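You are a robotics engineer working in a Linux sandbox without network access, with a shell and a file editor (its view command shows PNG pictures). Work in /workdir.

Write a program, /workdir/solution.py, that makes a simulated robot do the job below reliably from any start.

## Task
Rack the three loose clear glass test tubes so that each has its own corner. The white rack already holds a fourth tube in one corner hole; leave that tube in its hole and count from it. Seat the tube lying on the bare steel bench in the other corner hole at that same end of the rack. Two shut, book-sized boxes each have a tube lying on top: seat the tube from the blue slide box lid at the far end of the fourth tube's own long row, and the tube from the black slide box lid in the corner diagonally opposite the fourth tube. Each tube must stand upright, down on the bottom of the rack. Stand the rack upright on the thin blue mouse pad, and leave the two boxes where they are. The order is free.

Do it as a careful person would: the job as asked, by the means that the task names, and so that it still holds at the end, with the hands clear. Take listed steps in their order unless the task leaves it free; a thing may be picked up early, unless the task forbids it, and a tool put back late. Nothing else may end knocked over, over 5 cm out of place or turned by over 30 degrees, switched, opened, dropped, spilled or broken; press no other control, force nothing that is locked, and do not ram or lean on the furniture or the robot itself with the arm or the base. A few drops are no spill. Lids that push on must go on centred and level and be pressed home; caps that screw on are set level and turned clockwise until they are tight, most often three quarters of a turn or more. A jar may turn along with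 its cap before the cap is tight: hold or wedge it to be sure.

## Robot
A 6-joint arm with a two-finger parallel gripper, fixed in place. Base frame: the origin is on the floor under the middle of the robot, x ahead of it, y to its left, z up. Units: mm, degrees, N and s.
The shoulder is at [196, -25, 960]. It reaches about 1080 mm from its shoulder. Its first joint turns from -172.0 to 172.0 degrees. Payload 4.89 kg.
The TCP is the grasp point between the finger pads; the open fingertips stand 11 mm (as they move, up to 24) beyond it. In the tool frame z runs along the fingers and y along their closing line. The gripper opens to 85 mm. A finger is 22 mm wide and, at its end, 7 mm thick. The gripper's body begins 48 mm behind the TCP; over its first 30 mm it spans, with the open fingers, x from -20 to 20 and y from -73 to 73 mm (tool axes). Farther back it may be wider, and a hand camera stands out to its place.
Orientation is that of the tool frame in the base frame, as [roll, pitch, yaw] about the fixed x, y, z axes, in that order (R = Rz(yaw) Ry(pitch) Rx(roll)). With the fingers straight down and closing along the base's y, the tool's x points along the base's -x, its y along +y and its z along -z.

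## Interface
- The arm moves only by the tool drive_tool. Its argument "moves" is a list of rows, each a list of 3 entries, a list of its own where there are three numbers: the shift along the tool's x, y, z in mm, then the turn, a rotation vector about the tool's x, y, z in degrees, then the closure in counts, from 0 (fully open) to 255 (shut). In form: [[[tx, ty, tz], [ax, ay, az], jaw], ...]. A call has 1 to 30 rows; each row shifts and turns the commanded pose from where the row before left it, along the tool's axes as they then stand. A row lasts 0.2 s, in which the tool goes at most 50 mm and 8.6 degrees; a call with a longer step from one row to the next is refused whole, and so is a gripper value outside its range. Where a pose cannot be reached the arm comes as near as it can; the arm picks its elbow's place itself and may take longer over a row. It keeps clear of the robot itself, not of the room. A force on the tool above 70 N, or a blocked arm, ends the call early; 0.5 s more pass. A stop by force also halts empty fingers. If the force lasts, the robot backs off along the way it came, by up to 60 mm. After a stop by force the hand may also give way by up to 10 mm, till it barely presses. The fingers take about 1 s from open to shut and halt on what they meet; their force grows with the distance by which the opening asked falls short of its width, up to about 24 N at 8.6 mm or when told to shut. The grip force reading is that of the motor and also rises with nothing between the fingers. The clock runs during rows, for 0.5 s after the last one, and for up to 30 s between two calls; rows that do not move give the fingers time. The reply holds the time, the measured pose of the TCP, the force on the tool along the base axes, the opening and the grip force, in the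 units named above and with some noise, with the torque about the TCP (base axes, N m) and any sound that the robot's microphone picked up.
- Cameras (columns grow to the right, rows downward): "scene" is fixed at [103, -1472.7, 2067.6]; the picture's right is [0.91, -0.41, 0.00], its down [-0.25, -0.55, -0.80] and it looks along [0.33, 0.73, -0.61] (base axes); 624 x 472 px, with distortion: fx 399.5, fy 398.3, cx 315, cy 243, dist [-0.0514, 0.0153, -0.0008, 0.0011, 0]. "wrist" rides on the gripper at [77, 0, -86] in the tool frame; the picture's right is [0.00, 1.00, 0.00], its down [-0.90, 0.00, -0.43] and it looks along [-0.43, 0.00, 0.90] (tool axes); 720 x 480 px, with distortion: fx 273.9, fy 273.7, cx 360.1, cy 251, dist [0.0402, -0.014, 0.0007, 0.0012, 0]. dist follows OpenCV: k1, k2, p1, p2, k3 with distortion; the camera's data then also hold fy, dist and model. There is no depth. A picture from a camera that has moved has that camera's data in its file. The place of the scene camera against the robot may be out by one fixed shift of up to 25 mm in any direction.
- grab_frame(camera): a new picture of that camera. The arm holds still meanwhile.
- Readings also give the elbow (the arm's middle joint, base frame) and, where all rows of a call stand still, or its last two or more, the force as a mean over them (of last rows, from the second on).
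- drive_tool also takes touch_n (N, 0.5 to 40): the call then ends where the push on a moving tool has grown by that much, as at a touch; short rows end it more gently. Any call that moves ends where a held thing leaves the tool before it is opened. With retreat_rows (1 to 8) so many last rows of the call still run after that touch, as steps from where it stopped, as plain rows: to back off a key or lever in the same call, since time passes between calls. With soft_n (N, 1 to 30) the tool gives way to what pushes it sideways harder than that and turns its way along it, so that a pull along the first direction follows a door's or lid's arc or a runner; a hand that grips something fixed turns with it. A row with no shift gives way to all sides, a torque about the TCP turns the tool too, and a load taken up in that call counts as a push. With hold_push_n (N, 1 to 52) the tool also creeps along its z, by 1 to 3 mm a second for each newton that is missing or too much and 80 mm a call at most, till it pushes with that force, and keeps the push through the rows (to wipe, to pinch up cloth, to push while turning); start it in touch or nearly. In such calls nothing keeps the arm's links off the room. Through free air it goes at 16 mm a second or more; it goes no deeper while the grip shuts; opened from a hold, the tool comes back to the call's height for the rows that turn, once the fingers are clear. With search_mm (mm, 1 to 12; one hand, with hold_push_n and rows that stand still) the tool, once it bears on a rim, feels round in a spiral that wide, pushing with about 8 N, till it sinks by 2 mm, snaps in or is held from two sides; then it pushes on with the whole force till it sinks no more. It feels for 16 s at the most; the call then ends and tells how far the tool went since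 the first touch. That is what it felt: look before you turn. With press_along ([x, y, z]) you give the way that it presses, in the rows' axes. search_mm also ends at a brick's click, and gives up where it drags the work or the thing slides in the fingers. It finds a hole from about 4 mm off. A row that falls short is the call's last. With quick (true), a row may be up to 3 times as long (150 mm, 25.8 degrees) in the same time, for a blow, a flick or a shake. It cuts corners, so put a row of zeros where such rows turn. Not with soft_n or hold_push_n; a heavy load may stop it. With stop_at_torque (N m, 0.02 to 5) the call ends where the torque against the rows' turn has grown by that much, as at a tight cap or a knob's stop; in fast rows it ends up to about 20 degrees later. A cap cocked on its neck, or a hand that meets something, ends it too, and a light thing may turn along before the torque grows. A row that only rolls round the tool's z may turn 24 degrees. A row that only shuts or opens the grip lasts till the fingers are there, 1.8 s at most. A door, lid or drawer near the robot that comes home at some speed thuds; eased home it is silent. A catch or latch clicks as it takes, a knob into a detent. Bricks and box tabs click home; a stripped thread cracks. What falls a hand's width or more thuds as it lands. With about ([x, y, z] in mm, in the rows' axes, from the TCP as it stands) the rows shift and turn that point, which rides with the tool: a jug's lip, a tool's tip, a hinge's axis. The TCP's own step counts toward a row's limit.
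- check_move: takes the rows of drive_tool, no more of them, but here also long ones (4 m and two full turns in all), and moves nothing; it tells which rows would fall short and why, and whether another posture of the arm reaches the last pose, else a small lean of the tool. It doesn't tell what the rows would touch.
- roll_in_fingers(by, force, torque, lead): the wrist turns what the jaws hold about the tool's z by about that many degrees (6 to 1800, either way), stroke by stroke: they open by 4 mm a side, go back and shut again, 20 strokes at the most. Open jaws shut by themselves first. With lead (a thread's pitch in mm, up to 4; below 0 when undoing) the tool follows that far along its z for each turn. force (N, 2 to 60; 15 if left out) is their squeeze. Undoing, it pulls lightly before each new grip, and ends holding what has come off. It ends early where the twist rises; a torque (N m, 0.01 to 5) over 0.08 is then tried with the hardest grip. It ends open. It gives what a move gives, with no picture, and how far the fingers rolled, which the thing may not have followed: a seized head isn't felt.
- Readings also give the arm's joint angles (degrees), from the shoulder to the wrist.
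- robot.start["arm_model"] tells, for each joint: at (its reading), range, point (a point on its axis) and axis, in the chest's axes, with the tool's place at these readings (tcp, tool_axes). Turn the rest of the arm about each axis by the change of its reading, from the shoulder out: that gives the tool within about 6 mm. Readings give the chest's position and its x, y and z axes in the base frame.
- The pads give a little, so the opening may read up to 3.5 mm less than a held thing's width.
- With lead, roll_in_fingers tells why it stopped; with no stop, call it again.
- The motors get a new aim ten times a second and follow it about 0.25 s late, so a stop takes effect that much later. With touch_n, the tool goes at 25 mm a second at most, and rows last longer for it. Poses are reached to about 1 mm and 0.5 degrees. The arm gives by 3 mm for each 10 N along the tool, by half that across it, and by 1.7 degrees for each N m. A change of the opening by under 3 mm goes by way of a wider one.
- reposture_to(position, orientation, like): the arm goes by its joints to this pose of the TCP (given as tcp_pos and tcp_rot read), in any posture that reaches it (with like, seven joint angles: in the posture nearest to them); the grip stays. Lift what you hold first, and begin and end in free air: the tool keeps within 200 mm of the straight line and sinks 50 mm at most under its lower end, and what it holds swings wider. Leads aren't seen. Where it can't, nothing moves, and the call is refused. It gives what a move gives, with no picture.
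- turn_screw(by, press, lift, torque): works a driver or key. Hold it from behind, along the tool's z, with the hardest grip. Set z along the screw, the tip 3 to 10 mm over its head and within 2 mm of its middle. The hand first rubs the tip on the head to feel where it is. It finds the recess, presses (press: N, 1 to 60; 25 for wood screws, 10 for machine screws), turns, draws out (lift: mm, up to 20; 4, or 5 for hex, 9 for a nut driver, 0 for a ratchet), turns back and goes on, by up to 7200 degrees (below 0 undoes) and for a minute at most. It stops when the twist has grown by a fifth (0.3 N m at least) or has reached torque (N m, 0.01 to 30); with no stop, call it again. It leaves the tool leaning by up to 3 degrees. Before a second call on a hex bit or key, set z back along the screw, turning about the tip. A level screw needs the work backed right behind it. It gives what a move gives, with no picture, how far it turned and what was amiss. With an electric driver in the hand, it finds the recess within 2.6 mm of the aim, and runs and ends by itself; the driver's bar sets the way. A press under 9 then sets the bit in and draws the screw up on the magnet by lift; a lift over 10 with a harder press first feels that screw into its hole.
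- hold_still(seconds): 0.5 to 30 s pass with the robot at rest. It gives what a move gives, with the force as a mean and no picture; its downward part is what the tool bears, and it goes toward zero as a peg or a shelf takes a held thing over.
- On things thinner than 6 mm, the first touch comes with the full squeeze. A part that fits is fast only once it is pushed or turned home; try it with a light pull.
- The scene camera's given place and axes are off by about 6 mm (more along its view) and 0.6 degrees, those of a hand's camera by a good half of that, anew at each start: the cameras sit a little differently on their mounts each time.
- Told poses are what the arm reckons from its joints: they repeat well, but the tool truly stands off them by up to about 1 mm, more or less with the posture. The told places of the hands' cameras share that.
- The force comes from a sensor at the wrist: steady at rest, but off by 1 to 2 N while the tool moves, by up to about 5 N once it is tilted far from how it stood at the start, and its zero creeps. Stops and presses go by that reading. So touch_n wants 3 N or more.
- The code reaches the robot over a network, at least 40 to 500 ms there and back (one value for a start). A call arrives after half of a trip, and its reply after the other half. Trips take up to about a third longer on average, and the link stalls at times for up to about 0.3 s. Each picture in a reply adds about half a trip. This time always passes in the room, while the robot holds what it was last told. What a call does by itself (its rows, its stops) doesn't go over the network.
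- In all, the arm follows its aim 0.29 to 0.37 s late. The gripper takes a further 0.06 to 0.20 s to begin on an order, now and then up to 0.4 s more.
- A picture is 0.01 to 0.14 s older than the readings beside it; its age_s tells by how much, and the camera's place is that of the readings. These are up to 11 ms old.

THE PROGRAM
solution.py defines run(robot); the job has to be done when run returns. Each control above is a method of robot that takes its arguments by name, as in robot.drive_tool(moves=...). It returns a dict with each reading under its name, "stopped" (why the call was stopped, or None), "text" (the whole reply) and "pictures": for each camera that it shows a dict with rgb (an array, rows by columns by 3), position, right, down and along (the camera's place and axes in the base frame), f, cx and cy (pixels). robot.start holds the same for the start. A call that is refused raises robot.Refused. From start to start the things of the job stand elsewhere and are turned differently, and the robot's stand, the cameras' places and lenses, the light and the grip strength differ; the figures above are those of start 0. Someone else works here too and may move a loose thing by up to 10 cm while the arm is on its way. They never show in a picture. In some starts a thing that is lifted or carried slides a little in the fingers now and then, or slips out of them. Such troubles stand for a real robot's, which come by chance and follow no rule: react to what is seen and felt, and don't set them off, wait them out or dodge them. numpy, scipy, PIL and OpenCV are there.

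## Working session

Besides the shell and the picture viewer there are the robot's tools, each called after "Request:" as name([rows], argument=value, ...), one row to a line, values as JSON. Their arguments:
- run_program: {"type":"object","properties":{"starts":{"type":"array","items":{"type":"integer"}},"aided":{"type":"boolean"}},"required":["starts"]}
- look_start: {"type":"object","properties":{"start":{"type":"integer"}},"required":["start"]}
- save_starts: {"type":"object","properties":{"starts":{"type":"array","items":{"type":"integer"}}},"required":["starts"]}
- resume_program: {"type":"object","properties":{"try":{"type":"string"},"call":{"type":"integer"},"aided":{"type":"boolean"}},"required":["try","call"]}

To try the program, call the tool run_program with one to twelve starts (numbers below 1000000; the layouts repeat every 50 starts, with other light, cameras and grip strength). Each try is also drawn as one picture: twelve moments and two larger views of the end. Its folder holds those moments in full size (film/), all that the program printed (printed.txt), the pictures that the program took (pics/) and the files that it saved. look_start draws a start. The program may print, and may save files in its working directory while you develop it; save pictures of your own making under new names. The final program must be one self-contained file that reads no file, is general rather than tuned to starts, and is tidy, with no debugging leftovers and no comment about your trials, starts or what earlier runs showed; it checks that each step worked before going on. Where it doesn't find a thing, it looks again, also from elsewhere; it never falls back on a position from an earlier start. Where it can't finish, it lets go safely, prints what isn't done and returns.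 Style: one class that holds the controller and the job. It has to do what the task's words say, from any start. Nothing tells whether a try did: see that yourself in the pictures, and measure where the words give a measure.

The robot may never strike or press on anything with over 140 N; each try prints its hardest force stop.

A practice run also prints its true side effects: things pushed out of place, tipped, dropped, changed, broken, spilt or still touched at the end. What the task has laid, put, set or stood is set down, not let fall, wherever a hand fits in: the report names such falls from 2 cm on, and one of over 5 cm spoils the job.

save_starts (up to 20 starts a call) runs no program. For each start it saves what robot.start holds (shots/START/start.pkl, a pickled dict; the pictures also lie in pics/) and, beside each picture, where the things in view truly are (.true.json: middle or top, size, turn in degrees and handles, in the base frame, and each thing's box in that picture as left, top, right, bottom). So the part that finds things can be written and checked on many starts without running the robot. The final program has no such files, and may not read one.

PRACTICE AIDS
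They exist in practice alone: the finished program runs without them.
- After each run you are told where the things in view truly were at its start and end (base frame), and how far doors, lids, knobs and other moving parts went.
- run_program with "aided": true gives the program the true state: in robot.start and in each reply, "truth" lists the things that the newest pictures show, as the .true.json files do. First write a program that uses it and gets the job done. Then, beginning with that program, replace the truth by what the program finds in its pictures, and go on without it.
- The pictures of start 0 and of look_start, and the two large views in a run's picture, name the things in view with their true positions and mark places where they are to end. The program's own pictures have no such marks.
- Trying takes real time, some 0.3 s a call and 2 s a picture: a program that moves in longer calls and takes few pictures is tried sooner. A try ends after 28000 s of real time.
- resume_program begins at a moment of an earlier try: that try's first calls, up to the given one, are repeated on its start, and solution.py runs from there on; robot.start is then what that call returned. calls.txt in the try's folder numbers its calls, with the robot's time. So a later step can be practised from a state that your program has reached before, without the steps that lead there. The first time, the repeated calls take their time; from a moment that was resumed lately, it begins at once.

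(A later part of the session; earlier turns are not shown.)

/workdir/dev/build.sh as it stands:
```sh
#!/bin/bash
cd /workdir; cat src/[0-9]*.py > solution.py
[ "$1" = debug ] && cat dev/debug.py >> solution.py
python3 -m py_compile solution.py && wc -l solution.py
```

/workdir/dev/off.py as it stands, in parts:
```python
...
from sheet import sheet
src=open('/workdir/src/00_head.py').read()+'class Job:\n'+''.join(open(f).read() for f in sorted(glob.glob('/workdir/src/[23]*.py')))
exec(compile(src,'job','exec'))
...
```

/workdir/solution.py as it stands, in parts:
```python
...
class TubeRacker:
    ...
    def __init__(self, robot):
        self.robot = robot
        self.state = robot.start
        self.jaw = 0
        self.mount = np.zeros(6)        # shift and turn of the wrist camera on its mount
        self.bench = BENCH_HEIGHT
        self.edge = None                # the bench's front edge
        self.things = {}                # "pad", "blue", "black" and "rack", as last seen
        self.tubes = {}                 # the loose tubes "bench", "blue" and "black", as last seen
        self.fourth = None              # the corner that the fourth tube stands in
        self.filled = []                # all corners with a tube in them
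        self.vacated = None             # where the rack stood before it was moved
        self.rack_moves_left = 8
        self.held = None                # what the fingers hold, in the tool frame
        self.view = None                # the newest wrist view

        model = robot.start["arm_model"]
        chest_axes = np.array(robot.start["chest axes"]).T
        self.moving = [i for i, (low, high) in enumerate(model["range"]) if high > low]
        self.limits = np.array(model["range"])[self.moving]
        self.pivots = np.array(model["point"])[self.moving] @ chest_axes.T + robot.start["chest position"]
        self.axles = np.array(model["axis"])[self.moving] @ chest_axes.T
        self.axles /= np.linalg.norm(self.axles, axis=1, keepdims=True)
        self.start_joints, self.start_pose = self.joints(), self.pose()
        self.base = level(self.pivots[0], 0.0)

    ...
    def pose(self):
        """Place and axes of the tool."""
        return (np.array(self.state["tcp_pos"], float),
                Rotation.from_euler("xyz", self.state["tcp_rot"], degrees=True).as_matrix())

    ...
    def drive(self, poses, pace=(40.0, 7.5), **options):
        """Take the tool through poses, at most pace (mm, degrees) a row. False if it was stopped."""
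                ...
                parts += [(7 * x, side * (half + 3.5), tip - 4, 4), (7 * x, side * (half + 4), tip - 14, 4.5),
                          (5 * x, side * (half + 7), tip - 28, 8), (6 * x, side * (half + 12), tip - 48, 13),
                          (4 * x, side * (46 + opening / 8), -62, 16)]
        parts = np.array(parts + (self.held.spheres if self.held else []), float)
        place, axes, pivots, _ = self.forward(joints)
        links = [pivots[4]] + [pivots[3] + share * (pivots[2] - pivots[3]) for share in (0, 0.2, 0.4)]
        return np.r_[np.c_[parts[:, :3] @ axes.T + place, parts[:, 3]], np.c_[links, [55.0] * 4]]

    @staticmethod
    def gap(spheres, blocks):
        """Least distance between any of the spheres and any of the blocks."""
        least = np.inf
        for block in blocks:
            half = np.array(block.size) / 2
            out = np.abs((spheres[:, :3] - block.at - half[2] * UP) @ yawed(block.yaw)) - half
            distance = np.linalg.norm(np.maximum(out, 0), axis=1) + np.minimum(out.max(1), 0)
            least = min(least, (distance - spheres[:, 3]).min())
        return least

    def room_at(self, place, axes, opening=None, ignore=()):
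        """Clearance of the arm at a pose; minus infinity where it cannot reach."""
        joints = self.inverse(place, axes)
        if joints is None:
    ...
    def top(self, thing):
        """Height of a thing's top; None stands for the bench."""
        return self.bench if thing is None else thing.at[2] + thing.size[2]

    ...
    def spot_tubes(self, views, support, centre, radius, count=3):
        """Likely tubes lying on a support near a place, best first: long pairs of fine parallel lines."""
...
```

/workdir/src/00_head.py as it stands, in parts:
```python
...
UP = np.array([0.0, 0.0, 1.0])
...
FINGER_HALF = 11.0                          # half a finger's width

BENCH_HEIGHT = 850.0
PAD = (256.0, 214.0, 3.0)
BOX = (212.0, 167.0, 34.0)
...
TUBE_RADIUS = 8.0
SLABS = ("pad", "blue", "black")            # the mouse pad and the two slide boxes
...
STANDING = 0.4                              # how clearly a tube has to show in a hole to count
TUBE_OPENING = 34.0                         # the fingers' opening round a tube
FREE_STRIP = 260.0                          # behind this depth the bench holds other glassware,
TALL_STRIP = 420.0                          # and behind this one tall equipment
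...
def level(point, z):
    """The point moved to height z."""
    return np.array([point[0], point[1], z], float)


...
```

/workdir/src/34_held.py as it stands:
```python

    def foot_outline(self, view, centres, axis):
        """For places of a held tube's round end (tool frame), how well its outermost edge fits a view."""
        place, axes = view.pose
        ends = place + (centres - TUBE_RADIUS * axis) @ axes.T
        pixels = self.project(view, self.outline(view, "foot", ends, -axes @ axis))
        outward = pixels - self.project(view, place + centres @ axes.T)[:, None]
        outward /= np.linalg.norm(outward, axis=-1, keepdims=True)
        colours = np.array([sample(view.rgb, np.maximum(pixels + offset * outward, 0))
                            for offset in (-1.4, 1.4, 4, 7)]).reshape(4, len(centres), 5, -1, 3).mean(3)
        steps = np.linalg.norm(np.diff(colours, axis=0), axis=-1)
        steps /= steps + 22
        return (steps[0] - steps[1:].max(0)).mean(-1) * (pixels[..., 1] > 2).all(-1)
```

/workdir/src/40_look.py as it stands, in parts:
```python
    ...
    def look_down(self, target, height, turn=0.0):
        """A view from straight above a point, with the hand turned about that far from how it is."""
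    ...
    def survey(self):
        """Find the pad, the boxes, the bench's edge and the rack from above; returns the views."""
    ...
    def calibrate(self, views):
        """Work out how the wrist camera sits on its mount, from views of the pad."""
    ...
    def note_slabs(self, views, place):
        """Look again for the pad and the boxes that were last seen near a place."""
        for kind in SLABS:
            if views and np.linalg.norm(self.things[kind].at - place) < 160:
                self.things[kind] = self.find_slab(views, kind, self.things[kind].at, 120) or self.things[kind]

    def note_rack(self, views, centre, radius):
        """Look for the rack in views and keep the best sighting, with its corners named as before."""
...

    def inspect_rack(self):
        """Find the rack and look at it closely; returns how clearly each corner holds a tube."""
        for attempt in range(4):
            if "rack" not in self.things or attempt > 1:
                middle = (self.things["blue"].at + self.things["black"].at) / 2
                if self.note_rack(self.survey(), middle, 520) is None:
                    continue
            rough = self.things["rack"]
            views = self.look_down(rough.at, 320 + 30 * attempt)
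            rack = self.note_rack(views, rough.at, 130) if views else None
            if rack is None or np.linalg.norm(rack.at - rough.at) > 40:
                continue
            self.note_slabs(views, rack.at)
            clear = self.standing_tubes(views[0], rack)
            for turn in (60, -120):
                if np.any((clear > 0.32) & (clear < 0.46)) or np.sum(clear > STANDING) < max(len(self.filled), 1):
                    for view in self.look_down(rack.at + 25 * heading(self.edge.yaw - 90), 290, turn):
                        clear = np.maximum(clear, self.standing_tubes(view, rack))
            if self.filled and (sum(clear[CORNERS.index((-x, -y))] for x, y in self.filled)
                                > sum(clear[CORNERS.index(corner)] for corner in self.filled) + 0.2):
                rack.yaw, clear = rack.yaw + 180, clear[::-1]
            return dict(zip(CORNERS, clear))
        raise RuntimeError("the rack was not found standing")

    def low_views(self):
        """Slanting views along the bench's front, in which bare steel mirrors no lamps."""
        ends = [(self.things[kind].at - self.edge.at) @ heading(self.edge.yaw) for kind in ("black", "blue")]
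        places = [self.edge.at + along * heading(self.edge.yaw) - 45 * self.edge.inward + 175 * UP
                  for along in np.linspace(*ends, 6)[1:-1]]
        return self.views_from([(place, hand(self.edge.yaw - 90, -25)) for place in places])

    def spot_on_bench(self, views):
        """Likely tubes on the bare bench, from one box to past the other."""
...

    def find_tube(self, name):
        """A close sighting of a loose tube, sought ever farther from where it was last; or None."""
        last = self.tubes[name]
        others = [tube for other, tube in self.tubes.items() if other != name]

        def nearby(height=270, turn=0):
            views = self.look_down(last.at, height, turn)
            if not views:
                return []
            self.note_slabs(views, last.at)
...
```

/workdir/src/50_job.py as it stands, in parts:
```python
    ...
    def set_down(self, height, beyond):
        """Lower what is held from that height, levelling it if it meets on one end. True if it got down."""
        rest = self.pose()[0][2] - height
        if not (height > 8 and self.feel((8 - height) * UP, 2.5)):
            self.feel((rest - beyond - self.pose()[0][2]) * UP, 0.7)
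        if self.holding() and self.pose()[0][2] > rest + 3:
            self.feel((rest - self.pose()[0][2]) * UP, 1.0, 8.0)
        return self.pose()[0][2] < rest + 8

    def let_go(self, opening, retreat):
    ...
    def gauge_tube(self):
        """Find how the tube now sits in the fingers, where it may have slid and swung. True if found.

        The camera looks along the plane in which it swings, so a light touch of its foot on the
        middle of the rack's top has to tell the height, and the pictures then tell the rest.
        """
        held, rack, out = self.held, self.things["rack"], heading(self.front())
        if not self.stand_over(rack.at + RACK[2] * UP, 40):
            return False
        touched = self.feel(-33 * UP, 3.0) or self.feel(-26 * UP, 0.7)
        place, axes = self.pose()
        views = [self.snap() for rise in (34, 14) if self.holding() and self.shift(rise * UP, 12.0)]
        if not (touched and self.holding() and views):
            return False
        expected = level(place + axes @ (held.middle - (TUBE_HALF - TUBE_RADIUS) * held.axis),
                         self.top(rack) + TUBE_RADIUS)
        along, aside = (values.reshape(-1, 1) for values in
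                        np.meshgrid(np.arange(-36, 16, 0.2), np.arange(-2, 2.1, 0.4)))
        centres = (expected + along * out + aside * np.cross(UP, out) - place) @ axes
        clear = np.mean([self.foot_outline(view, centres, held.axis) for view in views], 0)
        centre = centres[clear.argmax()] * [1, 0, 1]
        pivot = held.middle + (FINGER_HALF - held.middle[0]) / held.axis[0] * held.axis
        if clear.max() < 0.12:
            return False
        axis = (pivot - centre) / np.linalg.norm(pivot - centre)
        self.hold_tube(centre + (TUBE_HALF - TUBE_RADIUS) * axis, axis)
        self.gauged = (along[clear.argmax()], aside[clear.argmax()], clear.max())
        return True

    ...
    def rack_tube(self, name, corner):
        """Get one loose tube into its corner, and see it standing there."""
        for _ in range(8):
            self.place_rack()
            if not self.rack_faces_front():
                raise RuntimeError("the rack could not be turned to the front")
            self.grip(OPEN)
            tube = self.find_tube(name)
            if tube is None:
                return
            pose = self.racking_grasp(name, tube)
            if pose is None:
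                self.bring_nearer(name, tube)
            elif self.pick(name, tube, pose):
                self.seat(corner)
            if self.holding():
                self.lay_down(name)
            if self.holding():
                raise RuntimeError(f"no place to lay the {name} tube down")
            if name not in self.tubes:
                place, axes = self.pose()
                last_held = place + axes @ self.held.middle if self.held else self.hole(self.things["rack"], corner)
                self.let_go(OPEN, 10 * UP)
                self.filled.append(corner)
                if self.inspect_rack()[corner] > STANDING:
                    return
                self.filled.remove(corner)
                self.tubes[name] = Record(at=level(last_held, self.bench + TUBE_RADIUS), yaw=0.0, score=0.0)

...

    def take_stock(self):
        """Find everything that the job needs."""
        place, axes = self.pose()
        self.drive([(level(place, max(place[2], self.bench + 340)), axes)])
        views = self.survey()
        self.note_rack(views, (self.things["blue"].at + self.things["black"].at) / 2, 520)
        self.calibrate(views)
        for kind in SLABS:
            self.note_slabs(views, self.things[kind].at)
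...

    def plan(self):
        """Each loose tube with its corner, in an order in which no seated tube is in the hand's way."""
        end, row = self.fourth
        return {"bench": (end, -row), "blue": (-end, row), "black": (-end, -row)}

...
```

View /workdir/runs/016_start13/film.png

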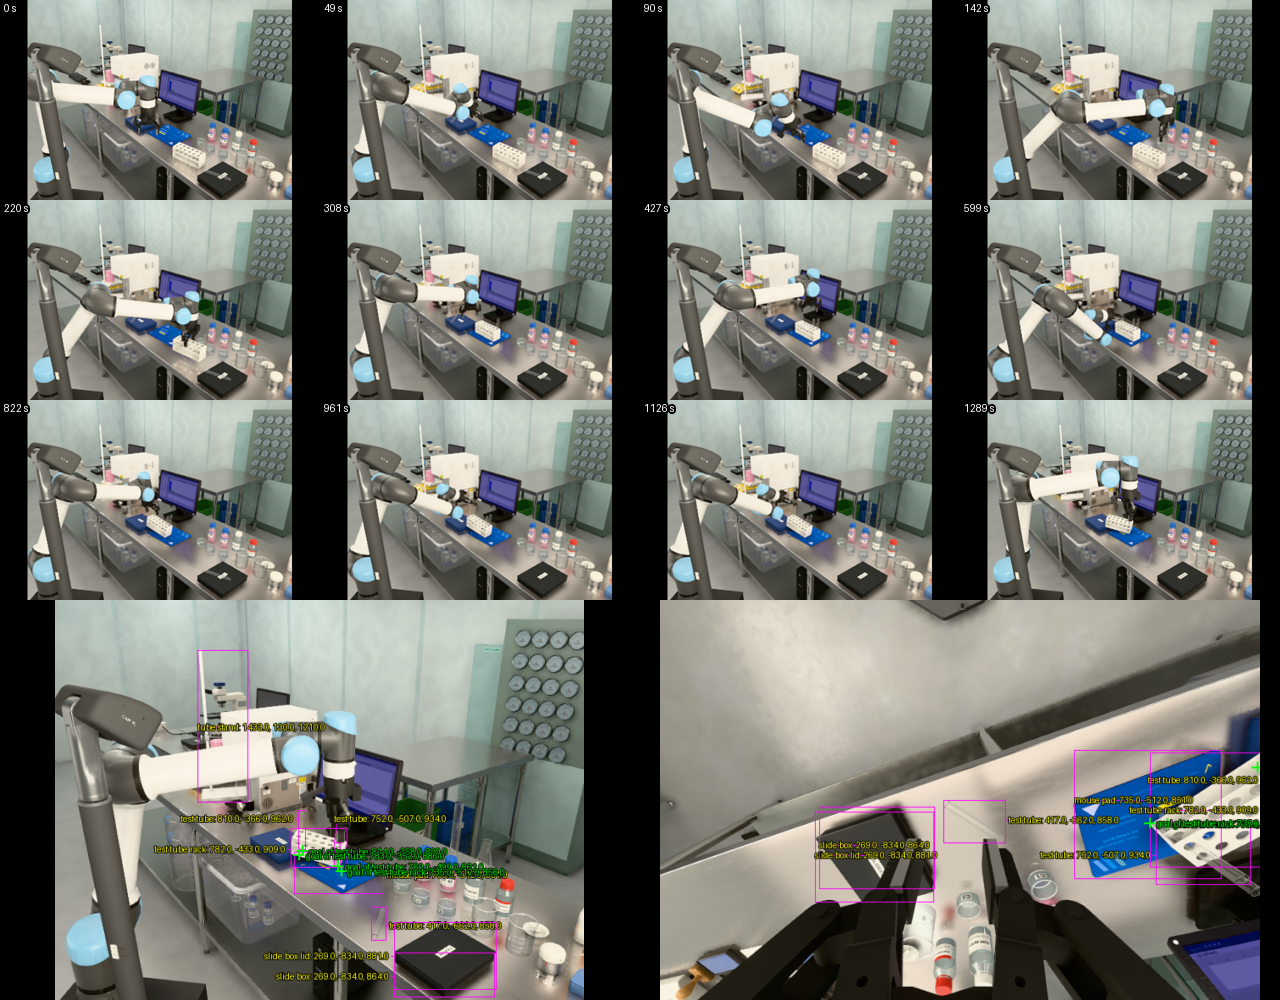

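```bash
cd /workdir && for r in 010_start1 010_start8 012_start13 013_start28; do echo == $r; grep -n -m1 -A14 "> move_rack" runs/$r/trace.txt | cut -c1-190; done; awk 'length>120{print FILENAME": "FNR": "length}' src/*.py; python3 -m pyflakes solution.py 2>&1 | head
```

```text
== 010_start1
16:  > move_rack() t=114.4
17-    grip(85.00) 85.10 p=[437.7, -641.8, 1067.3] F=[1.1, 0.1, -1.4] w=85.1
18-    note_rack((view14),[ 385.4 -661.9  849.7],130) -> {at=[ 385.7 -662.5  849.7] yaw=65.76 score=0.98}
19-    feel([ -0.  -0. -70.],4.00,5.00) False p=[385.1, -662.0, 909.1] F=[0.1, -0.2, 0.0] w=85.1
20-    grip(0) 67.60 p=[384.9, -662.0, 909.5] F=[0.1, -0.8, 1.6] w=67.6
21-    carry_level([ 630.4 -464.5  912.4],R(az45 t0)) -> True
22-    feel([ -0.   -0.  -33.3],2.50) False p=[630.1, -464.1, 920.5] F=[0.1, -0.6, -0.5] w=67.6
23-    STOP stopped in row 7: touch call56 w=67.6 
24-    feel([ -0.  -0. -11.],0.70) True p=[630.4, -463.8, 917.7] F=[0.9, 0.3, 0.5] w=67.6
25-    STOP stopped in row 8: touch call57 w=67.6 
26-    feel([-0.  -0.  -5.2],1.00,8.00) True p=[630.0, -463.5, 915.7] F=[0.4, -0.3, 0.0] w=67.6
27-    grip(85.00) 85.10 p=[630.1, -463.5, 915.7] F=[0.5, -0.5, -0.3] w=85.1
28-  < move_rack None
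29-  > inspect_rack() t=155.0
30-    note_rack((view15),[ 630.4 -464.5  852.7],130) -> {at=[ 628.7 -463.1  852.7] yaw=405.11 score=0.97}
== 010_start8
16:  > move_rack() t=129.5
17-    grip(85.00) 85.20 p=[493.1, -623.2, 1066.9] F=[-0.2, 0.7, 1.8] w=85.2
18-    note_rack((view15),[ 450.2 -662.3  850.2],130) -> {at=[ 450.4 -662.4  850.2] yaw=131.53 score=0.93}
19-    feel([ -0.  -0. -70.],4.00,5.00) False p=[451.1, -662.1, 909.8] F=[0.5, 1.1, 1.3] w=85.2
20-    grip(0) 67.20 p=[451.1, -662.1, 910.1] F=[-0.1, -0.4, 2.3] w=67.2
21-    carry_level([ 758.4 -458.6  913. ],R(az45 t0)) -> True
22-    STOP stopped in row 15: touch call59 w=67.6 
23-    feel([ -0.   -0.  -34.4],2.50) True p=[758.6, -458.7, 923.6] F=[-0.2, 0.1, 0.3] w=67.6
24-    STOP stopped in row 7: touch call60 w=67.6 
25-    feel([ -0.   -0.  -10.5],1.00,8.00) True p=[759.3, -458.5, 921.6] F=[-0.4, 0.0, 2.1] w=67.6
26-    grip(85.00) 85.20 p=[758.1, -459.0, 921.7] F=[-0.1, -0.2, 1.1] w=85.2
27-  < move_rack None
28-  > inspect_rack() t=165.8
29-    note_rack((view16),[ 758.4 -458.6  853.2],130) -> {at=[ 760.8 -457.5  853.2] yaw=405.29 score=0.95}
30-    standing_tubes((view16),{at=[ 760.8 -457.5  853.2] yaw=405.29 score=0.95},((-1,-1),(-1,1),(1,-1),(1,1))) -> [0.59 0.25 0.26 0.19]
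== 012_start13
16:  > move_rack() t=131.4
17-    grip(85.00) 85.10 p=[482.9, -647.6, 1065.6] F=[0.0, -0.4, 0.9] w=85.1
18-    note_rack((view14),[ 434.3 -655.1  849.2],130) -> {at=[ 434.8 -655.2  849.2] yaw=55.88 score=0.97}
19-    feel([ -0.  -0. -70.],4.00,5.00) False p=[434.1, -655.0, 908.4] F=[-0.1, -0.8, 1.0] w=85.1
20-    grip(0) 67.20 p=[434.0, -654.9, 908.7] F=[0.2, -0.2, 0.2] w=67.2
21-    carry_level([ 719.7 -499.8  911.9],R(az50 t0)) -> True
22-    feel([ -0.   -0.  -33.2],2.50) False p=[720.5, -500.4, 919.4] F=[0.3, 0.3, -0.3] w=67.2
23-    STOP stopped in row 10: touch call56 w=67.2 
24-    feel([ -0.   -0.  -10.7],0.70) True p=[720.6, -500.3, 916.1] F=[-0.1, -0.5, 1.2] w=67.2
25-    STOP stopped in row 7: touch call57 w=67.2 
26-    feel([-0.  -0.  -4.4],1.00,8.00) True p=[720.7, -499.4, 915.1] F=[-0.5, -0.2, 2.1] w=67.2
27-    grip(85.00) 85.10 p=[720.8, -499.3, 915.1] F=[0.1, -0.2, 0.4] w=85.1
28-  < move_rack None
29-  > inspect_rack() t=177.8
30-    note_rack((view15),[ 719.7 -499.8  852.2],130) -> {at=[ 721.3 -499.8  852.2] yaw=409.41 score=0.95}
== 013_start28
16:  > move_rack() t=131.7
17-    grip(85.00) 85.20 p=[432.5, -635.7, 1067.0] F=[0.4, 0.2, -0.1] w=85.2
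18-    note_rack((view15),[ 380.4 -623.   850.1],130) -> {at=[ 379.5 -622.8  850.1] yaw=26.48 score=0.87}
19-    feel([ -0.  -0. -70.],4.00,5.00) False p=[380.3, -623.2, 910.1] F=[0.6, 0.2, 0.6] w=85.2
20-    grip(0) 67.20 p=[380.3, -623.2, 910.4] F=[0.4, 0.3, 0.3] w=67.2
21-    carry_level([ 684.8 -463.8  912.8],R(az50 t0)) -> True
22-    feel([ -0.   -0.  -34.5],2.50) False p=[685.5, -464.1, 921.2] F=[0.0, 0.0, 0.0] w=67.6
23-    STOP stopped in row 6: touch call61 w=67.6 
24-    feel([ -0.   -0.  -10.8],0.70) True p=[685.7, -463.7, 920.3] F=[0.4, 0.6, 0.4] w=67.6
25-    STOP stopped in row 8: touch call62 w=67.6 
26-    feel([-0.  -0.  -6.9],1.00,8.00) True p=[686.5, -463.0, 918.2] F=[0.4, 0.4, 0.9] w=67.6
27-    grip(85.00) 85.20 p=[686.5, -463.0, 918.2] F=[0.4, 0.3, 0.3] w=85.2
28-  < move_rack None
29-  > inspect_rack() t=171.8
30-    note_rack((view16),[ 684.8 -463.8  853.1],130) -> {at=[ 687.2 -462.4  853.1] yaw=229.29 score=0.95}
python3.13: No module named pyflakes
```

```bash
cd /workdir && python3 - <<'EOF'
import re
p='src/50_job.py';s=open(p).read()
s=s.replace("        self.gauged = (along[clear.argmax()], aside[clear.argmax()], clear.max())\n","")
s=s.replace("        return self.pose()[0][2] < rest + 8\n","        return self.pose()[0][2] < rest + SLIDE\n")
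s=s.replace("""        pivot = held.middle + (FINGER_HALF - held.middle[0]) / held.axis[0] * held.axis
        if clear.max() < 0.12:
            return False
""","""        pivot = held.middle + (FINGER_HALF - held.middle[0]) / held.axis[0] * held.axis
""")
s=s.replace("""        centre = centres[clear.argmax()] * [1, 0, 1]
""","""        if clear.max() < 0.12:
            return False
        centre = centres[clear.argmax()] * [1, 0, 1]
""")
old=s[s.index("    def take_stock(self):"):s.index("    def plan(self):")]
new='''    def spot_on_lid(self, views, kind):
        """Likely tubes on a box's lid, best first; if these views show none, the hand goes closer."""
        box = self.things[kind]
        tubes = [tube for tube in self.spot_tubes(views, box, box.at, 100) if tube.score > 0.26]
        if tubes:
            return tubes
        close = self.look_down(box.at, 280)
        self.note_slabs(close, box.at)
        box = self.things[kind]
        return [tube for tube in self.spot_tubes(close, box, box.at, 110) if tube.score > 0.2]

    def note_tubes(self, views):
        """Give each loose tube its name and a first place; one that is not seen is sought when it is due."""
        on_bench = self.spot_on_bench(views)
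        for kind in ("blue", "black"):
            on_lid, box = self.spot_on_lid(views, kind), self.things[kind]
            if on_lid:
                self.tubes[kind] = on_lid[0]
            elif len(on_bench) > 1 and on_bench[1].score > 0.3:
                self.tubes[kind] = min(on_bench[:2], key=lambda tube: np.linalg.norm(tube.at - box.at))
                on_bench = [tube for tube in on_bench if tube is not self.tubes[kind]]
            else:
                self.tubes[kind] = self.unseen_tube(level(box.at, self.top(box)))
        self.tubes["bench"] = on_bench[0] if on_bench else self.unseen_tube(self.between_boxes())

    def take_stock(self):
        """Find everything that the job needs."""
        place, axes = self.pose()
        self.drive([(level(place, max(place[2], self.bench + 340)), axes)])
        views = self.survey()
        self.note_rack(views, self.between_boxes(), 520)
        self.calibrate(views)
        for kind in SLABS:
            self.note_slabs(views, self.things[kind].at)
        self.note_tubes(views + self.low_views())
        clear = self.inspect_rack()
        self.fourth = max(clear, key=clear.get)
        if clear[self.fourth] < STANDING:
            raise RuntimeError("no tube was seen in the rack")
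        self.filled, self.vacated = [self.fourth], self.things["rack"].at

'''
s=s.replace(old,new)
s=s.replace("self.tubes[name] = Record(at=level(last_held, self.bench + TUBE_RADIUS), yaw=0.0, score=0.0)","self.tubes[name] = self.unseen_tube(level(last_held, self.bench))")
open(p,'w').write(s)

p='src/40_look.py';s=open(p).read()
s=s.replace("""                middle = (self.things["blue"].at + self.things["black"].at) / 2
                if self.note_rack(self.survey(), middle, 520) is None:
""","""                if self.note_rack(self.survey(), self.between_boxes(), 520) is None:
""")
s=s.replace('''    def inspect_rack(self):
''','''    def between_boxes(self):
        return (self.things["blue"].at + self.things["black"].at) / 2

    def inspect_rack(self):
''')
s=s.replace('''    def find_tube(self, name):
''','''    @staticmethod
    def unseen_tube(near):
        """A stand-in for a tube that has yet to be found, lying near this point of a surface."""
        return Record(at=near + TUBE_RADIUS * UP, yaw=0.0, score=0.0)

    def find_tube(self, name):
''')
open(p,'w').write(s)

p='src/00_head.py';s=open(p).read()
s=s.replace("        self.rack_moves_left = 8\n","        self.rack_moves_left = 8        # how often the rack may still be picked up\n")
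s=s.replace("FREE_STRIP =","SLIDE = 13.0                                # how far a carried thing may sink in the fingers\nFREE_STRIP =")
s=s.replace("BENCH_HEIGHT = 850.0\n","BENCH_HEIGHT = 850.0                        # nominal; measured when the camera is calibrated\n")
open(p,'w').write(s)
p='src/34_held.py';s=open(p).read();open(p,'w').write(s.lstrip('\n'))
EOF
dev/build.sh; grep -n "gauged\|truth" solution.py; awk 'length>120' solution.py; python3 - <<'EOF'
import re
s=open('/workdir/solution.py').read()
for n in re.findall(r'def (\w+)',s)+re.findall(r'^([A-Z_]+) =',s,re.M):
    if len(re.findall(r'\b'+n+r'\b',s))<2: print('unused',n)
print([i for i,(a,b) in enumerate(zip(s.split('\n'),s.split('\n')[1:])) if a==b==''])
EOF
```

```text
1348 solution.py
unused __init__
[34, 39, 43, 47, 52, 57, 64, 69, 73, 80, 969, 1344]
```

```bash
cd /workdir && sed -n 965,976p solution.py; python3 - <<'EOF'
p='/workdir/src/40_look.py';s=open(p).read();open(p,'w').write(s.rstrip('\n')+'\n')
EOF
dev/build.sh; sed -n 965,974p solution.py; mkdir -p keep; cp solution.py keep/final_v1.py; cp -r src keep/src_v1
```

```text
                if tube:
                    self.tubes[name] = tube
                    return tube
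        self.tubes[name] = last
        return None


    # ------------------------------------------------------------------ the rack

    def within_roll(self, place_for, angle, tilt):
        """The pose for a hand azimuth, turned by up to 7 degrees if the last joint needs it; or None."""
        for slip in (0, 2.5, -2.5, 5, -5, 7, -7):
1347 solution.py
                if tube:
                    self.tubes[name] = tube
                    return tube
        self.tubes[name] = last
        return None

    # ------------------------------------------------------------------ the rack

    def within_roll(self, place_for, angle, tilt):
        """The pose for a hand azimuth, turned by up to 7 degrees if the last joint needs it; or None."""
```

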